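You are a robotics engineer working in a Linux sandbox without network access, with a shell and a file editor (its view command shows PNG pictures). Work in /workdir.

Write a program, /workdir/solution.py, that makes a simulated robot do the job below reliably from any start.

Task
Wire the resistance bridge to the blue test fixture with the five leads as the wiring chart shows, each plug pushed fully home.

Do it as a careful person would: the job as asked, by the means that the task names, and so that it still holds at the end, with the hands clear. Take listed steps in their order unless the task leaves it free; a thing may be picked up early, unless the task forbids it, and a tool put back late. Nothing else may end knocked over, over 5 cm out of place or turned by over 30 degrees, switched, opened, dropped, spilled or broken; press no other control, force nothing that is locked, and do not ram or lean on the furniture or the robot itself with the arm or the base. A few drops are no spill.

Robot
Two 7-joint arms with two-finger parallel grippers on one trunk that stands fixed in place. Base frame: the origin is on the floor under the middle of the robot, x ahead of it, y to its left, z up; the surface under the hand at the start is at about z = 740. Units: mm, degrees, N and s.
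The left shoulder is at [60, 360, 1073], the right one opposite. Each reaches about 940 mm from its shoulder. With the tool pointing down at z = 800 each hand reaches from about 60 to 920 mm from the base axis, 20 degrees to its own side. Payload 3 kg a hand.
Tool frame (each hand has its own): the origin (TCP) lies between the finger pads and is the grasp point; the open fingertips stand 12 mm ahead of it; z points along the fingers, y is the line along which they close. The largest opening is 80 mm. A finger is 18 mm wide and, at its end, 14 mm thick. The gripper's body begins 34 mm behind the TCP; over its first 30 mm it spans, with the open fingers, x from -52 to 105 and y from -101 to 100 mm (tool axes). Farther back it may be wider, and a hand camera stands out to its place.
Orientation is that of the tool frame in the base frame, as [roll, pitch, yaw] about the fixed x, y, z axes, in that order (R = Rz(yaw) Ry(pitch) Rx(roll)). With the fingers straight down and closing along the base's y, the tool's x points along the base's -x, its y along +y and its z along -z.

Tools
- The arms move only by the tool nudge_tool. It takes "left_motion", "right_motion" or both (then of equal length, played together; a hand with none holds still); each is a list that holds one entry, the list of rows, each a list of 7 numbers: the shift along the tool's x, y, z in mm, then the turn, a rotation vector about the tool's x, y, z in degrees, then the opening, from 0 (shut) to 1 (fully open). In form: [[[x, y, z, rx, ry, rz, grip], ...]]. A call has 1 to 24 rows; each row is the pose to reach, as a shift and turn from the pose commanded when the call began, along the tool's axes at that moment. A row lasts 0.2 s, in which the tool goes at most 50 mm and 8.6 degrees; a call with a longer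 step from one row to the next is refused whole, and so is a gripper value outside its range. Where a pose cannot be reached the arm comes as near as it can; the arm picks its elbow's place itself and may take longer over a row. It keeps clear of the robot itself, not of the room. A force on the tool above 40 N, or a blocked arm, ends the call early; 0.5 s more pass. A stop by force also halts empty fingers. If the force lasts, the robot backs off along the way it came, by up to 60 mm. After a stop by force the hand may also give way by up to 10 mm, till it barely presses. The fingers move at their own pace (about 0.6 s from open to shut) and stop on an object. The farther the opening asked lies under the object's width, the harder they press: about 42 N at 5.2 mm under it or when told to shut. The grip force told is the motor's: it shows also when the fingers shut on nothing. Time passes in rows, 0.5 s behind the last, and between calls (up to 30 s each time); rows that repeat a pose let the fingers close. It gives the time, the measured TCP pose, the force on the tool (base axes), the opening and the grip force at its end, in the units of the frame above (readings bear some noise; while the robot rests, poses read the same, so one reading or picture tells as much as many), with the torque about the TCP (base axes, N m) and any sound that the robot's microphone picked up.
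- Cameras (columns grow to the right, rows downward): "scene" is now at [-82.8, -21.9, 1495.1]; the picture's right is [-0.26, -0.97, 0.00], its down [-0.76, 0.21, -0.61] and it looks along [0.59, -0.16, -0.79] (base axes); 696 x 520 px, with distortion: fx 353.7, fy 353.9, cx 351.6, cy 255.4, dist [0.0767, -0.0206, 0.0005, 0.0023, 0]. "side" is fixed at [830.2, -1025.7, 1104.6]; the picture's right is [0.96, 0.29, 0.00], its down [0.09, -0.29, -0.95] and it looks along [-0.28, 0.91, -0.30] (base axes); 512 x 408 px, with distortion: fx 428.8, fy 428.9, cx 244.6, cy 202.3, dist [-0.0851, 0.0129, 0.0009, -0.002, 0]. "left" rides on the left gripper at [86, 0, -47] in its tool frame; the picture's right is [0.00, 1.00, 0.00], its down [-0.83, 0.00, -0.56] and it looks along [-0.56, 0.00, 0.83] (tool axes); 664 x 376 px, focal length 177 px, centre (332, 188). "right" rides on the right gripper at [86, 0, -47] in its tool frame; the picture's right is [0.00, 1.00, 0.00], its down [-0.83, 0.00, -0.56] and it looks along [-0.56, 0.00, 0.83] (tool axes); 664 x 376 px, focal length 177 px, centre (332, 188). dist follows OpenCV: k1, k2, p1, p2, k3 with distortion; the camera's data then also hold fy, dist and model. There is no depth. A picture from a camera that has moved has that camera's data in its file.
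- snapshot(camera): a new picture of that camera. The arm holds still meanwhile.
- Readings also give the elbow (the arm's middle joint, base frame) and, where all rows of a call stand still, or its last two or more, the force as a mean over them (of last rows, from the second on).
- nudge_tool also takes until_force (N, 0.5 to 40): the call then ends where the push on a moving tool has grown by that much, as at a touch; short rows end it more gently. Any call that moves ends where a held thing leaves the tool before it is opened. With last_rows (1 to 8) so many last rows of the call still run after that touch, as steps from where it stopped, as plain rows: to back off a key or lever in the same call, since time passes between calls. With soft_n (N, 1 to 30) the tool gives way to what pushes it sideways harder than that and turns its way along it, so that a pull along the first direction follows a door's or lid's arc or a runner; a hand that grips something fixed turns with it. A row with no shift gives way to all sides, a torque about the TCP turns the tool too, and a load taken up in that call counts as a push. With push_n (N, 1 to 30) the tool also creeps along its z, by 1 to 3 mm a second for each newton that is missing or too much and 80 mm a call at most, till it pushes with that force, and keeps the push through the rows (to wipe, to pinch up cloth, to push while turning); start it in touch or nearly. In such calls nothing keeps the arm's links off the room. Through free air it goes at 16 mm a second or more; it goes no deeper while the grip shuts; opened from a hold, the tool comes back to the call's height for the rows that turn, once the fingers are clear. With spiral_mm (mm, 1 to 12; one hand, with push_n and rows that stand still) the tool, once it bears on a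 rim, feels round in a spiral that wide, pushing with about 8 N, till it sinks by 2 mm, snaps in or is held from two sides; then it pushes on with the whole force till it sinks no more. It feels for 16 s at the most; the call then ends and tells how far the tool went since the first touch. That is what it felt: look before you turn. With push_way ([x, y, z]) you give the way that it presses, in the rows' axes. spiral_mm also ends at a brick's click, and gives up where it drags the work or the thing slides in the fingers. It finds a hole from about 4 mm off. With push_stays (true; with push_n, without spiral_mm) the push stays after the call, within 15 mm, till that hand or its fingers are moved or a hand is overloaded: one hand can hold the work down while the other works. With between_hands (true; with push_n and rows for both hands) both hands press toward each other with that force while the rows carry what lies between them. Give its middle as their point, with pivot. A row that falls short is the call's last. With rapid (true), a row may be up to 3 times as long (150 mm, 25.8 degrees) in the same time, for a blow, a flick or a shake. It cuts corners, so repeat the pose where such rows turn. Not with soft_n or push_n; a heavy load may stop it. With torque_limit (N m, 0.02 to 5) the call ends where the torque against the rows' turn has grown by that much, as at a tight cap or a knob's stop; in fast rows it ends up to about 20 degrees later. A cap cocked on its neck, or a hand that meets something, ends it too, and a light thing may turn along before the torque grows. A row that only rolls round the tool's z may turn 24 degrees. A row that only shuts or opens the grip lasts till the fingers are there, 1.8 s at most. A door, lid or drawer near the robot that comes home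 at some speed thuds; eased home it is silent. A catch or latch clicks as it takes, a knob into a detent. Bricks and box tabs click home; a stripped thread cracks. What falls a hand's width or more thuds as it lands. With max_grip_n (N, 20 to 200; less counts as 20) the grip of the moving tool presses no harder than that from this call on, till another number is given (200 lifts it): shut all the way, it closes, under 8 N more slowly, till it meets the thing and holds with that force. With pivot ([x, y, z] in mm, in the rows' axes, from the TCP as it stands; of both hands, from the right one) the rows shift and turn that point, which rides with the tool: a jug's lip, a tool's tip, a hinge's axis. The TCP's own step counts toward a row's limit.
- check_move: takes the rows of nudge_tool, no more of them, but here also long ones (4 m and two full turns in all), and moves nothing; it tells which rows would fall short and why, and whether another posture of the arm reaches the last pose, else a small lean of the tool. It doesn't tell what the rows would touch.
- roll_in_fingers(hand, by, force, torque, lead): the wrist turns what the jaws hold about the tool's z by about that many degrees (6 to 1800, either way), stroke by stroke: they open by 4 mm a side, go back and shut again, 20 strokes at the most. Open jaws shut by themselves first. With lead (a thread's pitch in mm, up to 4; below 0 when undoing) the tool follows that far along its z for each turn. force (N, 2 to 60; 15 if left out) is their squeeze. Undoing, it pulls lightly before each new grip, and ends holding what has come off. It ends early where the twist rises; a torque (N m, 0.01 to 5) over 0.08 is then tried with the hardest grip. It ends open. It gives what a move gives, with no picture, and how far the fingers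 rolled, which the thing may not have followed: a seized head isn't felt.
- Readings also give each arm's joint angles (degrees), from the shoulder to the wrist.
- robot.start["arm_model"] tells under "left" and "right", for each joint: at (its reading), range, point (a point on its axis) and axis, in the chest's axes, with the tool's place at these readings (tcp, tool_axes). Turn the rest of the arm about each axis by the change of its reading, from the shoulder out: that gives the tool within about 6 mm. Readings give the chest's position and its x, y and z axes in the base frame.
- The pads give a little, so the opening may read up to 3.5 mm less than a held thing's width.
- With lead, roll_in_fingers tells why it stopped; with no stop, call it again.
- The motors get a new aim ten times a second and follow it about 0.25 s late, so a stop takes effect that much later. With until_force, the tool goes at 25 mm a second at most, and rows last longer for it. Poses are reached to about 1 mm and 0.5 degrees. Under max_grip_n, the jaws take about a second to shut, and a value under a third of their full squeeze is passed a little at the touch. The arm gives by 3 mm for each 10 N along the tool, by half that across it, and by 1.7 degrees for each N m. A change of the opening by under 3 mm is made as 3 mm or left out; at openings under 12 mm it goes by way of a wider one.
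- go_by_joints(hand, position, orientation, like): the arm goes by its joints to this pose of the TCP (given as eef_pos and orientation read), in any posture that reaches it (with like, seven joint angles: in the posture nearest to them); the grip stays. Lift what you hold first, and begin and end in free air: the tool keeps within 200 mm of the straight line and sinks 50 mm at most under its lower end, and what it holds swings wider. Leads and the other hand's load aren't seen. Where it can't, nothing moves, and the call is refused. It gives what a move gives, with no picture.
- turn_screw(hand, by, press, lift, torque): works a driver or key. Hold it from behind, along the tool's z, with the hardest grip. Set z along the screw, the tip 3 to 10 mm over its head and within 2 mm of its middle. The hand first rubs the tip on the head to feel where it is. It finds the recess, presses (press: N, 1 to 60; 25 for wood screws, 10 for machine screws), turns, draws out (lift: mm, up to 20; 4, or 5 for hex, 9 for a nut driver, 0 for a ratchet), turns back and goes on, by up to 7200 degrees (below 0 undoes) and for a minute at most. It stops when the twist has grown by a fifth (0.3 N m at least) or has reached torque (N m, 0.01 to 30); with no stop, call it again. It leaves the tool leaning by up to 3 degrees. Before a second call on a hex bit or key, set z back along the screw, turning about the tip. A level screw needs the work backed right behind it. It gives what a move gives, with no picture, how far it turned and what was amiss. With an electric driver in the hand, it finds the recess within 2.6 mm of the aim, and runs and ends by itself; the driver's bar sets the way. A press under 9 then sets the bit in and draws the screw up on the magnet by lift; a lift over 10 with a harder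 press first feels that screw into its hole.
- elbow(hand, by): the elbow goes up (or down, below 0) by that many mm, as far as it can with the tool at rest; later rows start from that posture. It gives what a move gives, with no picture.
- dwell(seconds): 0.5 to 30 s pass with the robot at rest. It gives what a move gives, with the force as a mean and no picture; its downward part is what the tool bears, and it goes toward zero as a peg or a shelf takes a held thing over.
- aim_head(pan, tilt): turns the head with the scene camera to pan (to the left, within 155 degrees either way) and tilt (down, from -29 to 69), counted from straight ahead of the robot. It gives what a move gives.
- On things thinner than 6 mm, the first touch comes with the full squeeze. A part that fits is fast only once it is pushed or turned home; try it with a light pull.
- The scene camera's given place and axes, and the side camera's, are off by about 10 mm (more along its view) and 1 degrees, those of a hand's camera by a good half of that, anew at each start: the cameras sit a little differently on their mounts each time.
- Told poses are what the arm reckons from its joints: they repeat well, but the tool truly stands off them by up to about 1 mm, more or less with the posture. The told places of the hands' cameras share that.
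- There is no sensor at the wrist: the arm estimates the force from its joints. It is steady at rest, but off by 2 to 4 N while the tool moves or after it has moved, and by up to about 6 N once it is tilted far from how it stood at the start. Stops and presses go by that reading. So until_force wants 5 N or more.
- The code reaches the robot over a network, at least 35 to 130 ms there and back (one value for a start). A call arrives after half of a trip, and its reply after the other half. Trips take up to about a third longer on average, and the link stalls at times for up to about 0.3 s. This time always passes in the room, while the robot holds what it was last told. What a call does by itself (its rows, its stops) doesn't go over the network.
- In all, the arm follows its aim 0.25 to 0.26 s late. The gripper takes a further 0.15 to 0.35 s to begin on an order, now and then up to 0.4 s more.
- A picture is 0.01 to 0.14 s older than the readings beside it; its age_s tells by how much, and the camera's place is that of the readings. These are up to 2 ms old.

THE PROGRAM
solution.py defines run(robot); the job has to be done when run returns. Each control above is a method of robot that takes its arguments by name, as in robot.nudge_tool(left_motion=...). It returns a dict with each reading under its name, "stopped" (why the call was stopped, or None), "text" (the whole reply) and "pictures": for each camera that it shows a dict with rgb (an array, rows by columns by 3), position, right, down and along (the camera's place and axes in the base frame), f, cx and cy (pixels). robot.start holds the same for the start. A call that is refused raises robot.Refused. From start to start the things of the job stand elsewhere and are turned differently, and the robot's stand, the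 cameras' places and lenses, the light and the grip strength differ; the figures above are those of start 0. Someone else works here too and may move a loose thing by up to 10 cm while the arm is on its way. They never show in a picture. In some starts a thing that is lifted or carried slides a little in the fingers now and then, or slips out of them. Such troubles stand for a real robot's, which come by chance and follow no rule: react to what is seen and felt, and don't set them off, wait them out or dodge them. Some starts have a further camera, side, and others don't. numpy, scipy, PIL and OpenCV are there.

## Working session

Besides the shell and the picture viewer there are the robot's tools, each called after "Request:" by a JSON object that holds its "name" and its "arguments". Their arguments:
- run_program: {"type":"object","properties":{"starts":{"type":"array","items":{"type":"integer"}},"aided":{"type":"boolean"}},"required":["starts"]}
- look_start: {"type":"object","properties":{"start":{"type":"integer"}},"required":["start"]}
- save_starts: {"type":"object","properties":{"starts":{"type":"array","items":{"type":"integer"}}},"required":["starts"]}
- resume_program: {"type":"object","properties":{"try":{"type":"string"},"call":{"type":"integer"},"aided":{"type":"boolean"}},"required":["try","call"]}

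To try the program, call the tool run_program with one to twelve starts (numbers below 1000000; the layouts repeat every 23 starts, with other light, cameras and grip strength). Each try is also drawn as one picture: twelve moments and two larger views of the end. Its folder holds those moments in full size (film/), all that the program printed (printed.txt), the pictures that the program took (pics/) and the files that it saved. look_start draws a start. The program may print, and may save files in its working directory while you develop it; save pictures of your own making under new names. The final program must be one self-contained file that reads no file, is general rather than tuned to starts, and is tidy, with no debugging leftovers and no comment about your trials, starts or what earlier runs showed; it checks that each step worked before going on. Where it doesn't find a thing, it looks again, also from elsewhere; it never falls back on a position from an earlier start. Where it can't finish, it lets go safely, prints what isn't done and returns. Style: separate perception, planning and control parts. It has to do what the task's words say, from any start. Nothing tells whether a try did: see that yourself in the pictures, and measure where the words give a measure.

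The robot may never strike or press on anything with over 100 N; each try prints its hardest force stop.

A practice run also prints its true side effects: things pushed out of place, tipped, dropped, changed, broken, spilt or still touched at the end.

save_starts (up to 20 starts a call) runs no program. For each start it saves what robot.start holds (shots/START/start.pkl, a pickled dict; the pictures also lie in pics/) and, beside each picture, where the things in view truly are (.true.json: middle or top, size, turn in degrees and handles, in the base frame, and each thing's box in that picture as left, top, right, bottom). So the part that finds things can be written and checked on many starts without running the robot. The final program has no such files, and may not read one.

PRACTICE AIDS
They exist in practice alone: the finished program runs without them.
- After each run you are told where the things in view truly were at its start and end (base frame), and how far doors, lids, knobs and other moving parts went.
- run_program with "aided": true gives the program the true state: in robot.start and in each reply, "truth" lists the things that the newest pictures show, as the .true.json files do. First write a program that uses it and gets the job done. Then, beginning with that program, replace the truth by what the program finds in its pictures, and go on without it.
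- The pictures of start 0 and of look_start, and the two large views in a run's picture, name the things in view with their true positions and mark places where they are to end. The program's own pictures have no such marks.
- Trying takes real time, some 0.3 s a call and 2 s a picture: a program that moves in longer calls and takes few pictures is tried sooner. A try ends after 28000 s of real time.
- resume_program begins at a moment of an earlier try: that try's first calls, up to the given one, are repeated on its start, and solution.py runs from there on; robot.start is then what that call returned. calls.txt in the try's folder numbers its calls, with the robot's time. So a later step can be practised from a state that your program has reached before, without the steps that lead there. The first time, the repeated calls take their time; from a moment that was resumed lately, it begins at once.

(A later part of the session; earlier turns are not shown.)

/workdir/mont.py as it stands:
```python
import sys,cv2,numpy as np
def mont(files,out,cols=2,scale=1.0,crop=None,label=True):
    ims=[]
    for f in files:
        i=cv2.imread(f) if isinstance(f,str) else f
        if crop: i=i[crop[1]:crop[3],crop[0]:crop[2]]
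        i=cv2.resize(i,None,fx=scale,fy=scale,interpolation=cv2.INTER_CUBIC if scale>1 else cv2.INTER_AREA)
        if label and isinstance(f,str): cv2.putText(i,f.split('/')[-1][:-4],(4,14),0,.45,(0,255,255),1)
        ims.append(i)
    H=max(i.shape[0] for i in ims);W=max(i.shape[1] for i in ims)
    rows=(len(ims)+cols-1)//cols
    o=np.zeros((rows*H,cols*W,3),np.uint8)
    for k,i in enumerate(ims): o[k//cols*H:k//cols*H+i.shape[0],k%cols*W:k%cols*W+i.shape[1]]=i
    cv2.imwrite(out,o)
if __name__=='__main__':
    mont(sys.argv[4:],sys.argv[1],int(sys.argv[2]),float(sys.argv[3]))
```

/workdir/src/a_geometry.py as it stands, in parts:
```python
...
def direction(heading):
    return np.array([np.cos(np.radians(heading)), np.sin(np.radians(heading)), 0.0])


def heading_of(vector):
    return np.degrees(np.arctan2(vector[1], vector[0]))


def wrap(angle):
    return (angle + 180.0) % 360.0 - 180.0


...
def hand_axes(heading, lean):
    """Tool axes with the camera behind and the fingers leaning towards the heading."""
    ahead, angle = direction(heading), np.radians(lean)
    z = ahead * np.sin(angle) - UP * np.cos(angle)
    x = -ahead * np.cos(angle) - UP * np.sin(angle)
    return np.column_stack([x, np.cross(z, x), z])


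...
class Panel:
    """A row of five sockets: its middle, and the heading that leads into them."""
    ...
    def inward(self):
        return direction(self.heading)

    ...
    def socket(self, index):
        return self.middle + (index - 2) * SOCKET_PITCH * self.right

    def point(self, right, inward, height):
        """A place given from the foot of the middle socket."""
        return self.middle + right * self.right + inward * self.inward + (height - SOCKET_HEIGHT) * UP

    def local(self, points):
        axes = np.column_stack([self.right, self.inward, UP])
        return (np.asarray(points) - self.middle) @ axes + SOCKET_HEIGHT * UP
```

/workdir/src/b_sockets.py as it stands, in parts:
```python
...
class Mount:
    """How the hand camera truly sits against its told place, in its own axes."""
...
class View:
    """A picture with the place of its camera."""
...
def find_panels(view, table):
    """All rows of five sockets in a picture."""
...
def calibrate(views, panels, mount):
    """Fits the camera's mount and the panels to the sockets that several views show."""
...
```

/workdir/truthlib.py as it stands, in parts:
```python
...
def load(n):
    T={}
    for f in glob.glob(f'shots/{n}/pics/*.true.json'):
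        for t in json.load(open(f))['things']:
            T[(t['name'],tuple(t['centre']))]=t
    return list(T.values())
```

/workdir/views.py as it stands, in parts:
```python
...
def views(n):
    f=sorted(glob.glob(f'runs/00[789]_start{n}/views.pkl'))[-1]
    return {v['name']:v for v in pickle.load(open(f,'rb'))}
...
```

View /workdir/v/a.png

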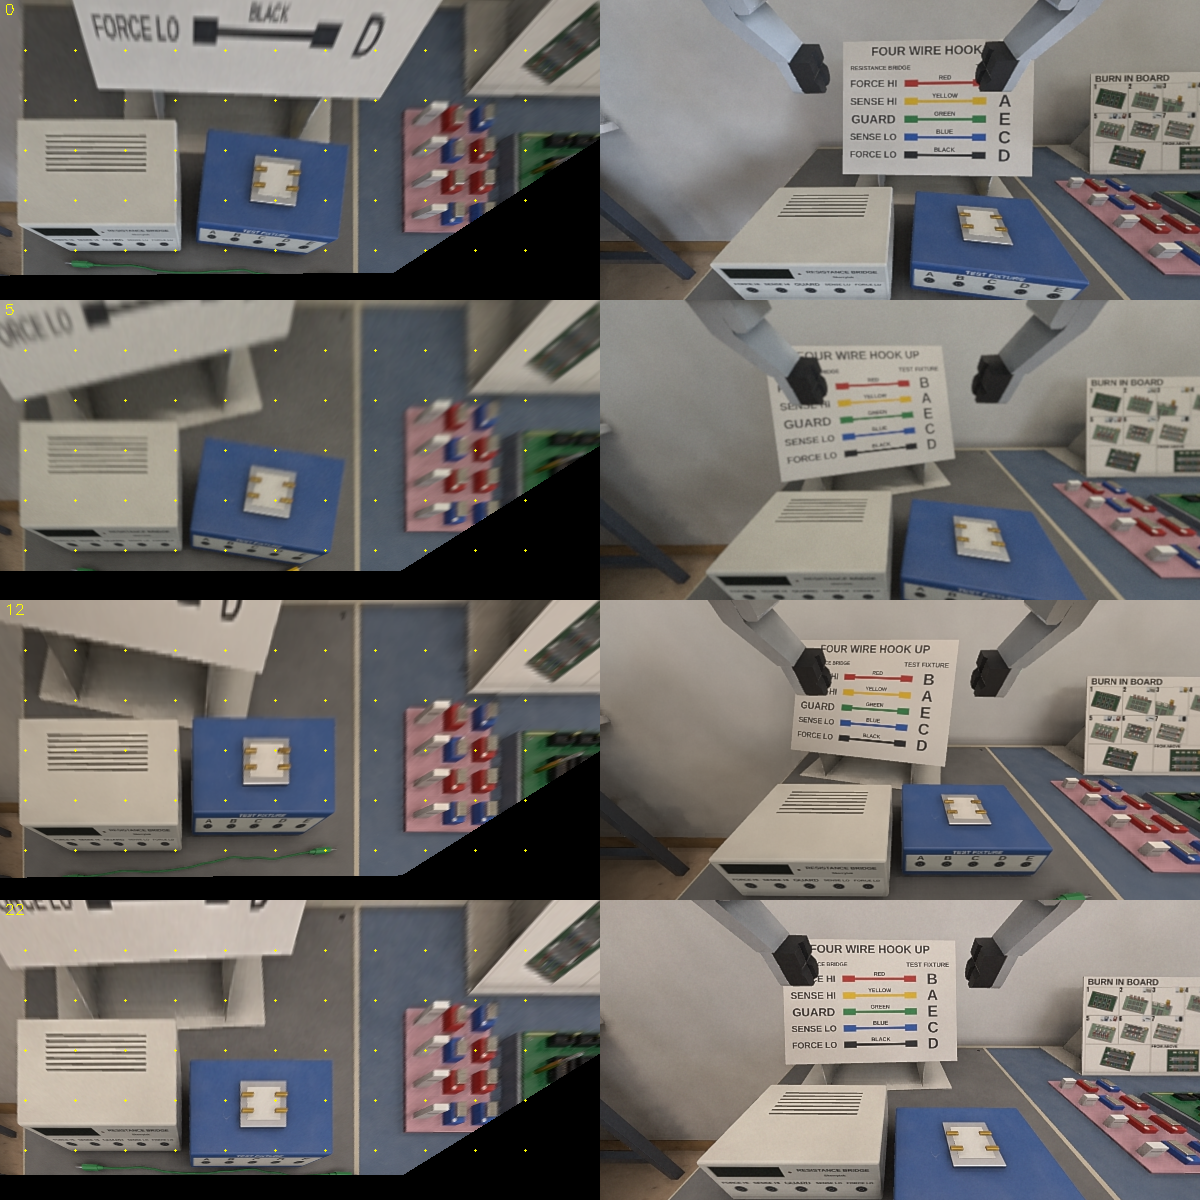

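```bash
cd /workdir && cat > src/m_arm.py <<'E'

# =============================================================================
# Control: one arm
# =============================================================================

@dataclass
class Pose:
    """A place of the TCP, with the heading and lean of hand_axes."""
    position: np.ndarray
    heading: float
    lean: float

    @property
    def axes(self):
        return hand_axes(self.heading, self.lean)

    def shifted(self, shift):
        return Pose(self.position + shift, self.heading, self.lean)

    def towards(self, other, share):
        return Pose(self.position + share * (other.position - self.position),
                    self.heading + share * (other.heading - self.heading),
                    self.lean + share * (other.lean - self.lean))


class Arm:
    """Moves one arm through poses, and keeps its latest readings."""

    MAX_ROWS = 24
    FULL_OPENING = 80.0

    def __init__(self, robot, side):
        self.robot, self.side = robot, side
        self.reply = robot.start
        self.opening = self.FULL_OPENING
        self.middle_heading = 45.0

    def reading(self, name):
        return np.array(self.reply[f"{self.side}_{name}"], float)

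    @property
    def position(self):
        return self.reading("eef_pos")

    @property
    def axes(self):
        return Rotation.from_euler("xyz", self.reading("orientation"), degrees=True).as_matrix()

    @property
    def pose(self):
        axes = self.axes
        heading = self.unwound(heading_of(axes[:, 1]) - 90.0)
        return Pose(self.position, heading, np.degrees(np.arctan2(-axes[2, 0], -axes[2, 2])))

    def unwound(self, heading):
        """The heading as it lies within the wrist's range."""
        return self.middle_heading + wrap(heading - self.middle_heading)

    def rows_to(self, poses):
        position, axes = self.position, self.axes
        return [[*map(float, (pose.position - position) @ axes),
                 *map(float, Rotation.from_matrix(axes.T @ pose.axes).as_rotvec(degrees=True)),
                 self.opening / self.FULL_OPENING] for pose in poses]

    def play(self, rows, **options):
        self.reply = self.robot.nudge_tool(**{f"{self.side}_motion": [rows]}, **options)
        return self.reply["stopped"] is None

    def go(self, *targets, step=35.0, turn=7.0, **options):
        """Moves through the poses, by at most step mm and turn degrees a row; False if stopped."""
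        path, last = [], self.pose
        for target in targets:
            angle = np.hypot(target.heading - last.heading, target.lean - last.lean)
            count = int(max(np.linalg.norm(target.position - last.position) / step, angle / turn)) + 1
            path += [last.towards(target, (k + 1) / count) for k in range(count)]
            last = target
        calls = -(-len(path) // self.MAX_ROWS)
        for part in np.array_split(np.arange(len(path)), calls):
            if not self.play(self.rows_to([path[k] for k in part]), **options):
                return False
        return True

    def settle(self, target, tolerance=0.6):
        """Corrects the pose until it is within the tolerance."""
        for _ in range(3):
            if np.linalg.norm(self.position - target.position) < tolerance:
                break
            self.go(target)

    def grip(self, opening):
        """Drives the fingers to an opening, and gives the width that they reach."""
        self.opening = opening
        self.play([[0.0] * 6 + [opening / self.FULL_OPENING]] * 2)
        return float(self.reading("width"))

    def picture(self):
        return self.robot.snapshot(camera=self.side)["pictures"][self.side]

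E
cat > dbg.py <<'E'

# ---- development helpers ----
import pickle,time,sys
LOG=open('log.txt','w')
def log(*a):
    with np.printoptions(precision=1,suppress=True,linewidth=200): print(*a,file=LOG,flush=True)
def truth(r):
    T=r.get('truth',[]); return T['things'] if isinstance(T,dict) else T
def true_plugs(robot,col,cams=('scene',)):
    T=[]
    for c in cams:
        try: T+=[t for t in truth(robot.snapshot(camera=c)) if t not in T]
        except Exception as e: pass
    P=[t for t in T if t['name']==col+' banana plug']; L=[t for t in T if t['name']==col+' test lead']
    out=[]
    for t in P:
        c=np.array(t['centre']); hd=t.get('yaw',0)+90
        if L:
            e=min(np.array(L[0]['corners']),key=lambda e:np.linalg.norm(e-c))
            if direction(hd)@(c-e)<0: hd+=180
        out.append((c,wrap(hd),t.get('tilt')))
    out.sort(key=lambda a:a[0]@direction(-45))
    return out
E
cat > e6.py <<'E'
def run(robot):
    L=Arm(robot,'left'); A=Arm(robot,'right')
    L.middle_heading=0; L.go(Pose(np.array([330,380,1120.]),0,0))
    br=[t for t in truth(robot.start) if t['name']=='resistance bridge'][0]
    B=Panel(np.array([*br['centre'][:2],780.])-75*direction(45),45)
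    CP=np.array([86,0,-47.]); m=Mount(); vs=[]
    for u,v,z,hd,th in ((130,-170,170,0,10),(140,-170,140,-40,10),(130,-160,150,45,10),(130,-130,190,0,-20),(0,-160,110,0,27),(255,-160,110,0,15)):
        A.go(Pose(B.point(u,v,z)-hand_axes(45+hd,th)@CP,45+hd,th)); vs.append(View(A.picture(),m))
    P=sorted(find_panels(vs[0],740),key=lambda p:p.middle@B.right)
    for _ in range(2): m,P,e=calibrate(vs,P,m)
    log('mount',m.turn,m.shift,[B.local(p.middle) for p in P],np.sqrt((e**2).mean()))
    pics=[]
    def snap(name):
        pics.append(dict(name=name,pic=A.picture(),last={k:v for k,v in A.reply.items() if k not in('pictures','truth')},mount=(m.turn,m.shift),panels=[(p.middle,p.heading) for p in P]))
        pickle.dump(pics,open('views.pkl','wb'))
    def tp(col):
        T=true_plugs(robot,col); log('   true',col,[(B.local(c),h,t) for c,h,t in T],'tcp',B.local(A.position),'F',A.reading('ft_force'),'w',A.reading('width')); return T
    for col,pan,k,off,end in (('black',0,4,(0,0),0),('blue',0,3,(3,0),0),('red',0,0,(0,3),0),('red',1,1,(-3,-2),1),('blue',1,2,(0,0),1)):
        A.go(Pose(B.point(-50,-200,200),45,0))
        T=tp(col); c,hd,_=T[0] if end==0 else T[-1]
        hd=A.unwound(hd); g=c-10*direction(hd); g[2]=740+14
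        G=Pose(g,hd,26); A.opening=24
        A.go(G.shifted(100*UP),G.shifted(25*UP)); A.settle(G.shifted(25*UP)); A.go(G,step=10); A.settle(G)
        w=A.grip(0); up=A.position[2]-746.5; snap(col+' held'); tp(col)
        A.go(G.shifted(70*UP),step=20)
        p=P[pan]; S=p.socket(k); tip=38.5
        I=Pose(S-(tip+8)*p.inward+up*UP+off[0]*p.right+off[1]*UP,p.heading,26)
        A.go(I.shifted(40*UP-40*p.inward),step=25,turn=6); snap(col+' far'); A.go(I,step=10); A.settle(I); snap(col+' near'); tp(col)
        if off==(0,0):
            F0=A.reading('ft_force')
            for i in range(14):
                A.play([[*map(float,2.5*p.inward@A.axes),0,0,0,0]]*3)
                log('   step',i,p.local(A.position),'F %.1f'%((A.reading('ft_force')-F0)@p.inward),A.reply['stopped'],A.reply.get('heard'))
                if (A.reading('ft_force')-F0)@p.inward<-22: break
        else:
            t=A.reply['time_s']
            A.play([[0]*7]*4,push_n=18,spiral_mm=5,push_way=list(map(float,p.inward@A.axes)))
            log('SPIRAL',A.reply['time_s']-t,p.local(A.position),A.reply['stopped'],A.reply.get('heard'),[l for l in A.reply['text'].split('\n') if not l.startswith(('left','right','chest','head ','time'))])
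        snap(col+' in'); tp(col)
        A.grip(24); A.go(A.pose.shifted(70*UP-15*p.inward),step=20); snap(col+' done'); tp(col)
    A.go(Pose(B.point(130,-200,250),45,-20)); snap('end')
E
cat > mk.sh <<'E'
#!/bin/bash
cat src/[a-y]_*.py dbg.py "$@" > solution.py
E
chmod +x mk.sh; ./mk.sh e6.py
```

```text
(no output)
```

Request:
{"name": "run_program", "arguments": {"starts": [1,2,16], "aided": true}}

```text
start 1: the program ran to its end; ended at 189 s after 166 calls; force stops 0; side effects: none; picture: runs/010_start1/film.png
truly, at the start (base frame, mm): blue test lead middle [568.0, -229.0, 742.0]; blue banana plug middle [402.0, -34.0, 746.0], turned 41.0 degrees; blue banana plug middle [735.0, -424.0, 746.0], turned 41.0 degrees; red test lead middle [606.0, -206.0, 742.0]; red banana plug middle [435.0, -15.0, 746.0], turned 42.0 degrees; red banana plug middle [777.0, -397.0, 746.0], turned 42.0 degrees; black test lead middle [632.0, -170.0, 742.0]; black banana plug middle [451.0, 12.0, 746.0], turned 45.0 degrees; black banana plug middle [812.0, -352.0, 746.0], turned 45.0 degrees; yellow test lead middle [624.0, -107.0, 742.0]; yellow banana plug middle [437.0, 69.0, 746.0], turned 47.0 degrees; yellow banana plug middle [811.0, -283.0, 746.0], turned 47.0 degrees; green test lead middle [702.0, -132.0, 742.0]; green banana plug middle [510.0, 38.0, 746.0], turned 49.0 degrees; green banana plug middle [894.0, -302.0, 746.0], turned 49.0 degrees; resistance bridge middle [679.0, 82.0, 792.0], turned -45.0 degrees
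truly, at the end (base frame, mm): blue test lead middle [624.0, -169.0, 759.0]; blue banana plug middle [647.0, -9.0, 780.0], turned -45.0 degrees; blue banana plug middle [794.0, -158.0, 780.0], turned 133.0 degrees; red test lead middle [575.0, -108.0, 758.0]; red banana plug middle [555.0, 77.0, 780.0], turned -45.0 degrees; red banana plug middle [762.0, -130.0, 780.0], turned 132.0 degrees; black test lead middle [660.0, -228.0, 750.0]; black banana plug middle [677.0, -39.0, 780.0], turned -45.0 degrees; black banana plug middle [839.0, -371.0, 747.0], turned 64.0 degrees; yellow test lead middle [624.0, -107.0, 742.0]; yellow banana plug middle [437.0, 69.0, 746.0], turned 47.0 degrees; yellow banana plug middle [811.0, -283.0, 746.0], turned 47.0 degrees; green test lead middle [702.0, -132.0, 742.0]; green banana plug middle [510.0, 38.0, 746.0], turned 49.0 degrees; green banana plug middle [894.0, -302.0, 746.0], turned 49.0 degrees; resistance bridge middle [679.0, 82.0, 792.0], turned -45.0 degrees

start 2: the program ran to its end; ended at 198 s after 176 calls; force stops 1, the hardest at 40 N; side effects: none; picture: runs/010_start2/film.png
truly, at the start (base frame, mm): blue test lead middle [531.0, -196.0, 742.0]; blue banana plug middle [345.0, -20.0, 746.0], turned 47.0 degrees; blue banana plug middle [718.0, -372.0, 746.0], turned 47.0 degrees; red test lead middle [547.0, -133.0, 742.0]; red banana plug middle [368.0, 51.0, 746.0], turned 44.0 degrees; red banana plug middle [726.0, -317.0, 746.0], turned 44.0 degrees; black test lead middle [586.0, -121.0, 742.0]; black banana plug middle [405.0, 60.0, 746.0], turned 45.0 degrees; black banana plug middle [768.0, -302.0, 746.0], turned 45.0 degrees; yellow test lead middle [613.0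, -84.0, 742.0]; yellow banana plug middle [433.0, 99.0, 746.0], turned 45.0 degrees; yellow banana plug middle [793.0, -267.0, 746.0], turned 45.0 degrees; green test lead middle [677.0, -67.0, 742.0]; green banana plug middle [493.0, 111.0, 746.0], turned 46.0 degrees; green banana plug middle [862.0, -245.0, 746.0], turned 46.0 degrees; resistance bridge middle [643.0, 117.0, 792.0], turned -45.0 degrees
truly, at the end (base frame, mm): blue test lead middle [609.0, -132.0, 757.0]; blue banana plug middle [612.0, 26.0, 780.0], turned -45.0 degrees; blue banana plug middle [782.0, -108.0, 780.0], turned 138.0 degrees; red test lead middle [556.0, -69.0, 758.0]; red banana plug middle [520.0, 112.0, 780.0], turned -45.0 degrees; red banana plug middle [747.0, -83.0, 780.0], turned 138.0 degrees; black test lead middle [581.0, -115.0, 742.0]; black banana plug middle [399.0, 66.0, 746.0], turned 45.0 degrees; black banana plug middle [762.0, -297.0, 747.0], turned 45.0 degrees; yellow test lead middle [613.0, -84.0, 742.0]; yellow banana plug middle [433.0, 99.0, 746.0], turned 45.0 degrees; yellow banana plug middle [793.0, -267.0, 746.0], turned 45.0 degrees; green test lead middle [677.0, -67.0, 742.0]; green banana plug middle [493.0, 111.0, 746.0], turned 46.0 degrees; green banana plug middle [862.0, -245.0, 746.0], turned 46.0 degrees; resistance bridge middle [644.0, 117.0, 792.0], turned -45.0 degrees

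start 16: the program ran to its end; ended at 195 s after 173 calls; force stops 0; side effects: none; picture: runs/010_start16/film.png
truly, at the start (base frame, mm): blue test lead middle [511.0, -222.0, 742.0]; blue banana plug middle [328.0, -43.0, 746.0], turned 46.0 degrees; blue banana plug middle [695.0, -402.0, 746.0], turned 46.0 degrees; red test lead middle [559.0, -219.0, 742.0]; red banana plug middle [378.0, -37.0, 746.0], turned 45.0 degrees; red banana plug middle [741.0, -400.0, 746.0], turned 45.0 degrees; black test lead middle [592.0, -197.0, 742.0]; black banana plug middle [406.0, -20.0, 746.0], turned 46.0 degrees; black banana plug middle [777.0, -374.0, 746.0], turned 46.0 degrees; yellow test lead middle [621.0, -169.0, 742.0]; yellow banana plug middle [440.0, 13.0, 746.0], turned 45.0 degrees; yellow banana plug middle [801.0, -352.0, 746.0], turned 45.0 degrees; green test lead middle [666.0, -142.0, 742.0]; green banana plug middle [496.0, 50.0, 746.0], turned 42.0 degrees; green banana plug middle [837.0, -333.0, 746.0], turned 42.0 degrees; resistance bridge middle [643.0, 47.0, 792.0], turned -45.0 degrees
truly, at the end (base frame, mm): blue test lead middle [581.0, -210.0, 758.0]; blue banana plug middle [609.0, -47.0, 780.0], turned -45.0 degrees; blue banana plug middle [750.0, -208.0, 780.0], turned 131.0 degrees; red test lead middle [536.0, -146.0, 758.0]; red banana plug middle [520.0, 42.0, 780.0], turned -45.0 degrees; red banana plug middle [723.0, -176.0, 780.0], turned 131.0 degrees; black test lead middle [627.0, -263.0, 749.0]; black banana plug middle [642.0, -74.0, 780.0], turned -45.0 degrees; black banana plug middle [812.0, -393.0, 747.0], turned 70.0 degrees; yellow test lead middle [621.0, -169.0, 742.0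]; yellow banana plug middle [440.0, 13.0, 746.0], turned 45.0 degrees; yellow banana plug middle [801.0, -352.0, 746.0], turned 45.0 degrees; green test lead middle [666.0, -142.0, 742.0]; green banana plug middle [496.0, 50.0, 746.0], turned 42.0 degrees; green banana plug middle [837.0, -333.0, 746.0], turned 42.0 degrees; test fixture middle [816.0, -151.0, 785.0], turned -49.0 degrees
```

```bash
cd /workdir; cat runs/010_start1/log.txt
```

```text
mount [-0.   0.4 -0.1] [5.4 3.  1.2] [array([ 1.3, -0.2, 40.8]), array([252.8,  -2.5,  40.8])] 0.18006705358846214
   true black [(array([-111.7, -135.7,    6. ]), 135.0, 90), (array([ 400.9, -137.8,    6. ]), -45.0, 90)] tcp [ -50.8 -199.4  198.4] F [ 1.3  0.5 -0.9] w 79.9
   true black [(array([-111.7, -135.7,    7. ]), 135.0, 90), (array([ 400.9, -137.8,    6. ]), -45.0, 90)] tcp [-101.  -134.8   15. ] F [ 0.2  0.9 17.3] w 11.6
   true black [(array([ 84.9, -36.7,  41. ]), 45.0, 90), (array([ 436.3, -133.6,    7. ]), -37.0, 90)] tcp [ 85.6 -46.6  49.6] F [ 3.1 -2.7  3.2] w 11.6
   step 0 [ 84.1 -44.2  48. ] F -0.4 None None
   step 1 [ 84.5 -41.5  47.8] F -1.1 None None
   step 2 [ 83.9 -38.6  48.1] F -0.6 None None
   step 3 [ 83.7 -36.6  48.3] F 0.6 None None
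   step 4 [ 83.1 -34.   48.3] F -0.3 None None
   step 5 [ 83.1 -32.4  48.4] F -2.8 None None
   step 6 [ 83.1 -29.7  48.1] F -2.4 None None
   step 7 [ 83.1 -28.   48.2] F -3.0 None None
   step 8 [ 83.1 -26.3  48.3] F -8.5 None None
   step 9 [ 83.  -25.3  48. ] F -11.6 None None
   step 10 [ 83.  -21.3  47.9] F -9.4 None snap
   step 11 [ 83.  -21.   47.9] F -14.0 None None
   step 12 [ 83.  -20.9  47.9] F -23.0 None None
   true black [(array([ 84.1, -12. ,  40. ]), 45.0, 90), (array([ 437. , -132.9,    7. ]), -31.0, 90)] tcp [ 84.3 -21.2  48.7] F [-17.8 -14.3   5.2] w 11.6
   true black [(array([ 84.1, -12. ,  40. ]), 45.0, 90), (array([ 437. , -132.9,    7. ]), -30.0, 90)] tcp [ 85.  -29.8 119. ] F [3.  0.4 0.5] w 23.5
   true blue [(array([-113.8, -202.9,    6. ]), 131.0, 90), (array([ 397.4, -243.2,    6. ]), -49.0, 90)] tcp [ -50.3 -199.7  200.7] F [1.2 0.  2.5] w 23.5
   true blue [(array([-113.8, -202.9,    6. ]), 131.0, 90), (array([ 397.4, -243.2,    7. ]), -50.0, 90)] tcp [-103.4 -202.8   15.1] F [ 0.5  2.6 16. ] w 11.6
   true blue [(array([ 46., -36.,  40.]), 45.0, 90), (array([ 409.4, -243.9,    7. ]), -52.0, 90)] tcp [ 46.5 -46.6  49.7] F [ 2.6 -0.6  1. ] w 11.6
SPIRAL 6.8999999999999915 [ 40.6 -21.3  48.9] stopped in row 4 (right hand): it sank and bears again, or is held from two sides; the commanded pose is now the measured one snap ['the right tool went since the first touch: [8.9, 15.4, 1.1]', 'heard: snap', 'stopped in row 4 (right hand): it sank and bears again, or is held from two sides; the commanded pose is now the measured one']
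   true blue [(array([ 41.7, -12. ,  40. ]), 45.0, 89), (array([ 409.4, -243.9,    7. ]), -48.0, 90)] tcp [ 41.9 -21.5  49.7] F [ 0.4 -4.6  1.5] w 11.6
   true blue [(array([ 41.7, -12. ,  40. ]), 45.0, 90), (array([ 409.4, -243.9,    7. ]), -48.0, 90)] tcp [ 42.1 -36.8 119.4] F [ 3.1 -1.5  0.1] w 23.5
   true red [(array([-104.7, -169.7,    6. ]), 133.0, 90), (array([ 408. , -194.4,    7. ]), -48.0, 90)] tcp [ -50.1 -199.1  200.4] F [ 4.  -0.5  0.6] w 23.5
   true red [(array([-103.9, -169. ,    6. ]), 133.0, 90), (array([ 408. , -194.4,    7. ]), -48.0, 90)] tcp [ -94.3 -168.9   15.4] F [-0.2  1.5 14.6] w 11.6
   true red [(array([-82.7, -37.4,  44. ]), 45.0, 90), (array([ 352.8, -190.2,    7. ]), -48.0, 90)] tcp [-82.9 -46.6  52.8] F [ 2.3 -1.9  0.6] w 11.6
SPIRAL 8.0 [-85.6 -25.3  48.1] stopped in row 4 (right hand): it sank and bears again, or is held from two sides; the commanded pose is now the measured one None ['the right tool went since the first touch: [7.4, 10.3, -3.0]', 'stopped in row 4 (right hand): it sank and bears again, or is held from two sides; the commanded pose is now the measured one']
   true red [(array([-84.1, -16.2,  40. ]), 45.0, 90), (array([ 347.2, -190.2,    7. ]), -48.0, 90)] tcp [-84.3 -25.6  48.9] F [ 0.4 -3.8  1.6] w 11.6
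   true red [(array([-84.1, -16.2,  40. ]), 45.0, 90), (array([ 347.2, -190.2,    7. ]), -48.0, 90)] tcp [-84.9 -40.8 118.5] F [ 2.3 -2.5  0.4] w 23.5
   true red [(array([-84.1, -16.2,  40. ]), 45.0, 90), (array([ 347.2, -190.2,    7. ]), -48.0, 90)] tcp [ -49.1 -199.6  199.3] F [1.8 0.1 0.2] w 23.5
   true red [(array([-84.1, -16.2,  40. ]), 45.0, 90), (array([ 346.5, -186.6,    6. ]), -48.0, 90)] tcp [ 336.9 -186.1   16.5] F [ 1.8  3.  22.6] w 11.9
   true red [(array([-84.1, -16.2,  40. ]), 45.0, 90), (array([205.8, -37.4,  38. ]), 42.0, 90)] tcp [205.6 -47.2  48.6] F [ 2.6 -4.5  1.7] w 11.9
SPIRAL 6.5 [-42.8 -24.8  50.3] stopped in row 4 (right hand): it sank and bears again, or is held from two sides; the commanded pose is now the measured one None ['the right tool went since the first touch: [11.1, 7.8, 3.2]', 'stopped in row 4 (right hand): it sank and bears again, or is held from two sides; the commanded pose is now the measured one']
   true red [(array([-84.1, -16.2,  40. ]), 45.0, 90), (array([208.6, -16.2,  41. ]), 43.0, 89)] tcp [209.  -25.3  51.1] F [ 3.7 -2.  -0.2] w 11.9
   true red [(array([-84.1, -16.2,  40. ]), 45.0, 90), (array([208.6, -16.2,  40. ]), 43.0, 90)] tcp [208.2 -40.2 120.5] F [ 2.4 -0.4  1.1] w 23.8
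   true blue [(array([ 41.7, -12. ,  40. ]), 45.0, 90), (array([ 409.4, -243.9,    7. ]), -48.0, 90)] tcp [ -50.4 -201.   199.4] F [ 2.2 -1.8  0.3] w 23.8
   true blue [(array([ 41.7, -12. ,  40. ]), 45.0, 90), (array([ 410.1, -241.8,    6. ]), -48.0, 90)] tcp [ 399.2 -241.1   15.1] F [0.3 3.  8.4] w 11.9
   true blue [(array([ 41.7, -12. ,  40. ]), 45.0, 90), (array([251.7, -38.1,  40. ]), 42.0, 90)] tcp [251.2 -49.   49.3] F [ 1.6 -2.6  2.2] w 11.9
   step 0 [  0.1 -43.9  48.7] F -0.1 None None
   step 1 [ -0.  -41.6  48.3] F -1.2 None None
   step 2 [  0.  -38.7  48.5] F -0.0 None None
   step 3 [ -0.6 -36.7  48.4] F -2.4 None None
   step 4 [ -0.9 -33.8  48.3] F -1.8 None None
   step 5 [ -1.  -31.7  48.3] F -3.7 None None
   step 6 [ -1.  -29.5  48.2] F -3.8 None None
   step 7 [ -1.3 -27.6  48.3] F -5.6 None None
   step 8 [ -0.7 -26.3  48.5] F -10.1 None None
   step 9 [ -0.9 -24.3  48.4] F -10.9 None None
   step 10 [ -0.9 -22.2  48.4] F -13.8 None snap
   step 11 [ -0.7 -22.2  48.3] F -21.5 None None
   step 12 [ -0.7 -22.1  48.1] F -28.1 None None
   true blue [(array([ 41.7, -12. ,  40. ]), 45.0, 90), (array([251. , -13.4,  40. ]), 43.0, 90)] tcp [251.2 -24.6  48.9] F [-26.2 -13.8   8.4] w 11.9
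   true blue [(array([ 41.7, -12. ,  40. ]), 45.0, 90), (array([251. , -13.4,  40. ]), 43.0, 90)] tcp [251.3 -31.6 119.1] F [ 1.9 -1.6 -0.9] w 23.8
```

```bash
cd /workdir && for s in 2 16; do echo == $s; grep -v "^   step [0-5] " runs/010_start$s/log.txt | cut -c1-170 | sed 's/array//g'; done
```

```text
== 2
mount [0.1 0.2 0.4] [ 0.6 -1.8  3.9] [([ 1.1,  0.7, 40.8]), ([257.6,  25.7,  40.8])] 0.16313945202528962
   true black [(([-128. , -133.6,    6. ]), 135.0, 90), (([ 384.7, -132.9,    6. ]), -45.0, 90)] tcp [ -50.6 -199.4  200.3] F [0.1 0.9 0.6] w 80.0
   true black [(([-128. , -133.6,    7. ]), 135.0, 90), (([ 384.7, -132.9,    6. ]), -45.0, 90)] tcp [-117.7 -133.6   15. ] F [-2.3 -2.2 12.1] w 11.3
   true black [(([-136.5, -135. ,    7. ]), 135.0, 90), (([ 376.9, -133.6,    7. ]), -45.0, 90)] tcp [ 85.1 -45.9  49.6] F [ 0.2 -1.6 -0.3] w 0.0
   step 6 [ 84.  -29.1  48.7] F 0.3 None None
   step 7 [ 83.8 -26.8  48.8] F 0.5 None None
   step 8 [ 84.2 -24.6  48.9] F 0.4 None None
   step 9 [ 83.5 -22.   49. ] F 0.1 None None
   step 10 [ 84. -19.  49.] F 0.4 None None
   step 11 [ 83.6 -16.8  49.1] F 1.1 None None
   step 12 [ 83.8 -14.4  49. ] F 1.0 None None
   step 13 [ 83.8 -13.6  48.2] F -3.0 None None
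   true black [(([-136.5, -135. ,    7. ]), 135.0, 90), (([ 376.9, -133.6,    7. ]), -45.0, 90)] tcp [ 84.9 -12.8  49. ] F [-3.5 -2.2 -0.1] w 0.0
   true black [(([-136.5, -135. ,    7. ]), 135.0, 90), (([ 376.9, -133.6,    7. ]), -45.0, 90)] tcp [ 84.8 -26.8 119.9] F [ 0.5 -1.2  0.2] w 24.2
   true blue [(([-113.8, -232.6,    6. ]), 137.0, 90), (([ 398.8, -217.7,    6. ]), -43.0, 90)] tcp [ -48.6 -199.9  199.7] F [ 0.2 -0.7 -0.1] w 24.2
   true blue [(([-113.8, -232.6,    6. ]), 137.0, 90), (([ 398.8, -217.7,    6. ]), -43.0, 90)] tcp [-103.8 -232.    15.2] F [-1.8 -4.1 16. ] w 11.3
   true blue [(([ 45.3, -35.3,  38. ]), 45.0, 90), (([ 413. , -216.3,    7. ]), -43.0, 90)] tcp [ 46.1 -45.9  49.3] F [ 0.5 -0.3  0. ] w 11.3
SPIRAL 6.700000000000003 [ 42.3 -20.5  51.2] stopped in row 4 (right hand): it sank and bears again, or is held from two sides; the commanded pose is now the measured one
   true blue [(([ 42.4, -11.3,  40. ]), 46.0, 90), (([ 413. , -216.3,    7. ]), -41.0, 90)] tcp [ 43.4 -19.8  52. ] F [-0.7 -0.1 -0.3] w 10.9
   true blue [(([ 42.4, -11.3,  40. ]), 46.0, 90), (([ 413. , -216.3,    7. ]), -41.0, 90)] tcp [ 43.4 -35.3 120.9] F [ 0.2  0.1 -1. ] w 24.2
   true red [(([-147.1, -166.8,    6. ]), 135.0, 90), (([ 365.6, -173.2,    7. ]), -46.0, 90)] tcp [ -49.6 -199.7  200.1] F [ 0.  -1.4  0.3] w 24.2
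   true red [(([-147.8, -167.5,    7. ]), 135.0, 90), (([ 365.6, -173.2,    7. ]), -46.0, 90)] tcp [-136.6 -167.5   15.2] F [-2.1 -3.3 11.3] w 11.3
   true red [(([-82.7, -36. ,  44. ]), 45.0, 90), (([ 349.3, -173.9,    7. ]), -45.0, 90)] tcp [-82.7 -46.   53. ] F [ 0.  -1.1  0.8] w 11.3
SPIRAL 8.099999999999994 [-84.4 -25.7  48.1] stopped in row 4 (right hand): it sank and bears again, or is held from two sides; the commanded pose is now the measured one
   true red [(([-83.4, -15.5,  40. ]), 45.0, 90), (([ 345.1, -173.9,    7. ]), -44.0, 90)] tcp [-83.3 -25.1  48.9] F [ 1.  -0.9 -2.2] w 11.3
   true red [(([-83.4, -15.5,  40. ]), 45.0, 90), (([ 345.1, -173.9,    7. ]), -44.0, 90)] tcp [-83.  -40.3 118.5] F [ 1.1 -1.8 -0.2] w 24.6
   true red [(([-83.4, -15.5,  40. ]), 45.0, 90), (([ 345.1, -173.9,    7. ]), -44.0, 90)] tcp [ -50.2 -199.6  199.5] F [-0.3 -0.6  0.4] w 24.6
   true red [(([-83.4, -15.5,  40. ]), 45.0, 90), (([ 345.1, -173.9,    6. ]), -44.0, 90)] tcp [ 335.2 -174.5   15.2] F [-3.5 -3.4 11. ] w 11.7
   true red [(([-83.4, -15.5,  40. ]), 45.0, 90), (([213.5, -12.7,  38. ]), 47.0, 90)] tcp [214.9 -23.1  47.6] F [-0.9 -2.   0.3] w 11.7
SPIRAL 6.5 [-42.4 -27.   49.4] stopped in row 4 (right hand): it sank and bears again, or is held from two sides; the commanded pose is now the measured one None ['the ri
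   true red [(([-83.4, -15.5,  40. ]), 45.0, 90), (([215. ,   7.1,  41. ]), 48.0, 88)] tcp [216.7  -3.3  50.2] F [-2.7 -3.   0. ] w 11.7
   true red [(([-83.4, -15.5,  40. ]), 45.0, 90), (([215. ,   7.1,  40. ]), 48.0, 89)] tcp [217.2 -18.2 120. ] F [ 1.  -1.8  0.2] w 23.8
   true blue [(([ 42.4, -11.3,  40. ]), 45.0, 90), (([ 413. , -216.3,    7. ]), -41.0, 90)] tcp [ -49.6 -199.9  199. ] F [-0.5 -0.2 -0.5] w 23.8
   true blue [(([ 42.4, -11.3,  40. ]), 45.0, 90), (([ 413. , -216.3,    7. ]), -41.0, 90)] tcp [ 403.  -217.7   15.4] F [-3.1 -0.5 11.8] w 11.7
   true blue [(([ 42.4, -11.3,  40. ]), 45.0, 90), (([258.8,  -9.9,  40. ]), 48.0, 89)] tcp [260.1 -21.3  49.1] F [ 0.3 -0.3  1.2] w 11.7
   step 6 [ -0.3 -30.4  48.4] F -5.3 None None
   step 7 [ -0.2 -28.7  48.5] F -7.3 None None
   step 8 [ -0.2 -27.8  48.4] F -11.3 None None
   step 9 [ -0.2 -26.8  48.6] F -17.4 None None
   step 10 [ -0.2 -23.7  48.4] F -15.8 None snap
   step 11 [ -0.1 -22.3  48.3] F -20.6 None None
   step 12 [  0.  -22.3  48.2] F -27.3 None None
   true blue [(([ 42.4, -11.3,  40. ]), 45.0, 90), (([257.4,  14.2,  40. ]), 48.0, 90)] tcp [258.7   3.5  49. ] F [-24.3 -14.9   4.6] w 11.7
   true blue [(([ 42.4, -11.3,  40. ]), 45.0, 90), (([257.4,  14.2,  40. ]), 48.0, 90)] tcp [258.9  -3.6 117.9] F [-1.1 -2.6 -0.2] w 23.8
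== 16
mount [-0.   0.5 -0.4] [-5.1  1.7  1.6] [([-0.5,  0.1, 40.5]), ([255.7, -18. ,  40.5])] 0.16840400611960446
   true black [(([-120.2, -140. ,    6. ]), 136.0, 90), (([ 392.4, -127.9,    6. ]), -44.0, 90)] tcp [ -50.8 -199.8  198.8] F [ 3.  -0.4  0.7] w 80.1
   true black [(([-120.2, -138.5,    7. ]), 136.0, 90), (([ 392.4, -127.9,    6. ]), -44.0, 90)] tcp [-109.9 -138.4   14.6] F [-1.2  3.  12.3] w 11.7
   true black [(([ 83.4, -35.3,  40. ]), 45.0, 90), (([ 431.3, -117.3,    7. ]), -30.0, 90)] tcp [ 83.5 -46.1  48.2] F [-0.6 -1.3  0.4] w 11.7
   step 6 [ 84.7 -31.   47.8] F -4.2 None None
   step 7 [ 84.9 -28.7  47.6] F -6.2 None None
   step 8 [ 85.  -27.6  47.9] F -11.1 None None
   step 9 [ 85.2 -26.7  47.9] F -14.7 None None
   step 10 [ 85.1 -24.2  48. ] F -15.8 None None
   step 11 [ 85.  -22.2  47.8] F -17.1 None snap
   step 12 [ 85.1 -21.9  47.8] F -24.8 None None
   true black [(([ 84.9, -11.3,  40. ]), 45.0, 90), (([ 432. , -116.6,    7. ]), -28.0, 90)] tcp [ 84.6 -21.8  48.3] F [-17.2 -19.8   4.7] w 11.7
   true black [(([ 84.9, -11.3,  40. ]), 45.0, 90), (([ 432. , -116.6,    7. ]), -28.0, 90)] tcp [ 82.9 -29.5 117.9] F [ 0.4 -0.6 -0.4] w 23.7
   true blue [(([-159.1, -211.4,    6. ]), 136.0, 90), (([ 354.3, -205.7,    6. ]), -44.0, 90)] tcp [ -49.3 -200.6  200.5] F [ 2.  -0.9  0.1] w 23.7
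   true blue [(([-159.1, -210. ,    6. ]), 136.0, 90), (([ 354.3, -205.7,    7. ]), -44.0, 90)] tcp [-148.6 -210.    14.8] F [-1.  -0.8 13.2] w 11.7
   true blue [(([ 44.5, -36. ,  41. ]), 45.0, 90), (([ 361.3, -204.3,    7. ]), -27.0, 90)] tcp [ 45.  -46.8  49.3] F [0.1 0.8 0. ] w 11.7
SPIRAL 5.799999999999997 [ 43.1 -26.1  48.4] stopped in row 4 (right hand): it sank and bears again, or is held from two sides; the commanded pose is now the measured one
   true blue [(([ 42.4, -15.5,  40. ]), 45.0, 90), (([ 361.3, -204.3,    7. ]), -26.0, 90)] tcp [ 42.6 -26.   48.9] F [-0.5 -2.3  1.4] w 11.7
   true blue [(([ 42.4, -15.5,  40. ]), 45.0, 90), (([ 361.3, -204.3,    7. ]), -26.0, 90)] tcp [ 42.3 -40.8 119.1] F [-0.3 -2.2  0. ] w 23.7
   true red [(([-128. , -174.6,    6. ]), 136.0, 90), (([ 385.4, -171.8,    7. ]), -45.0, 90)] tcp [ -50.  -199.7  198.9] F [ 0.5  0.4 -0.4] w 23.7
   true red [(([-128. , -174.6,    7. ]), 136.0, 90), (([ 385.4, -171.8,    7. ]), -45.0, 90)] tcp [-118.2 -174.7   14.9] F [ 1.1 -2.8  9.8] w 11.7
   true red [(([-83.4, -36.7,  44. ]), 45.0, 90), (([ 352.1, -173.9,    7. ]), -42.0, 90)] tcp [-83.8 -46.4  52.3] F [-0.3 -0.5  0.9] w 11.7
SPIRAL 6.599999999999994 [-82.8 -25.5  48.7] stopped in row 4 (right hand): it sank and bears again, or is held from two sides; the commanded pose is now the measured one
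   true red [(([-83.4, -15.5,  40. ]), 45.0, 89), (([ 350. , -174.6,    7. ]), -42.0, 90)] tcp [-83.3 -25.6  49.2] F [-0.7 -1.8 -1.3] w 11.7
   true red [(([-83.4, -15.5,  40. ]), 45.0, 89), (([ 350. , -174.6,    7. ]), -42.0, 90)] tcp [-83.  -40.4 118.1] F [ 1.1 -0.5 -0.2] w 23.7
   true red [(([-83.4, -15.5,  40. ]), 45.0, 89), (([ 350. , -174.6,    7. ]), -42.0, 90)] tcp [ -50.5 -199.2  200.3] F [ 0.8  0.4 -0.5] w 23.7
   true red [(([-83.4, -15.5,  40. ]), 45.0, 89), (([ 348.6, -171.8,    6. ]), -41.0, 90)] tcp [ 340.  -172.6   16.7] F [ 1.   5.2 23.6] w 11.7
   true red [(([-83.4, -15.5,  40. ]), 45.0, 90), (([207.9, -52.3,  38. ]), 41.0, 90)] tcp [207.5 -60.9  48.3] F [ 0.2 -0.5 -0.8] w 11.7
SPIRAL 8.0 [-40.7 -19.3  49.7] stopped in row 4 (right hand): it sank and bears again, or is held from two sides; the commanded pose is now the measured one snap ['the ri
   true red [(([-83.4, -15.5,  40. ]), 45.0, 90), (([214.3, -26.1,  40. ]), 41.0, 90)] tcp [213.7 -34.2  50.2] F [-0.4 -2.   0.2] w 11.7
   true red [(([-83.4, -15.5,  40. ]), 45.0, 90), (([214.3, -26.1,  40. ]), 41.0, 90)] tcp [212.1 -49.1 118.7] F [ 0.2 -1.5 -0.6] w 23.7
   true blue [(([ 42.4, -15.5,  40. ]), 45.0, 90), (([ 361.3, -204.3,    7. ]), -25.0, 90)] tcp [ -48.9 -201.2  201.6] F [ 1.9 -0.3 -0.4] w 23.7
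   true blue [(([ 42.4, -15.5,  40. ]), 45.0, 90), (([ 361.3, -204.3,    6. ]), -25.0, 90)] tcp [ 352.1 -207.5   14.6] F [-4.   0.  10.5] w 12.0
   true blue [(([ 42.4, -15.5,  40. ]), 45.0, 90), (([253.1, -53.7,  40. ]), 40.0, 90)] tcp [251.9 -64.2  48.2] F [0.5 0.4 0.1] w 12.0
   step 6 [  0.8 -29.9  47.8] F -6.3 None None
   step 7 [  1.  -27.8  47.9] F -9.8 None None
   step 8 [  1.  -26.9  48.2] F -13.4 None None
   step 9 [  1.2 -25.9  48. ] F -17.9 None None
   step 10 [  1.1 -23.2  48.2] F -14.9 None snap
   step 11 [  1.  -21.5  47.9] F -17.2 None None
   step 12 [  1.1 -21.5  47.9] F -26.8 None None
   true blue [(([ 42.4, -15.5,  40. ]), 45.0, 90), (([256. , -29.7,  40. ]), 41.0, 90)] tcp [255.3 -39.6  48.4] F [-21.5 -15.1   1.7] w 12.0
   true blue [(([ 42.4, -15.5,  40. ]), 45.0, 90), (([256. , -29.7,  40. ]), 41.0, 90)] tcp [253.9 -47.8 118.3] F [ 0.  -1.5  0.2] w 23.9
```

```bash
cd /workdir && cat > t9.py <<'E'
import pickle,sys,cv2
from mont import mont
V=pickle.load(open(sys.argv[1]+'/views.pkl','rb'))
ims=[]
for k in map(int,sys.argv[3:]):
    v=V[k]; i=cv2.cvtColor(v['pic']['rgb'][::-1,::-1].copy(),cv2.COLOR_RGB2BGR)
    if sys.argv[2]=='z': i=cv2.resize(i[20:200,212:452],None,fx=2.7,fy=2.7,interpolation=cv2.INTER_CUBIC)
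    cv2.putText(i,f"{k} {v['name']}",(4,14),0,.5,(0,255,255),1); ims.append(i)
mont(ims,'v/a.png',3,1.0)
E
python t9.py runs/010_start1 z 0 1 2 3 6 7 11 12 13 14 22 23; cp v/a.png v/b.png;  python t9.py runs/010_start1 f 1 2 4 11 14 25
```

```text
(no output)
```

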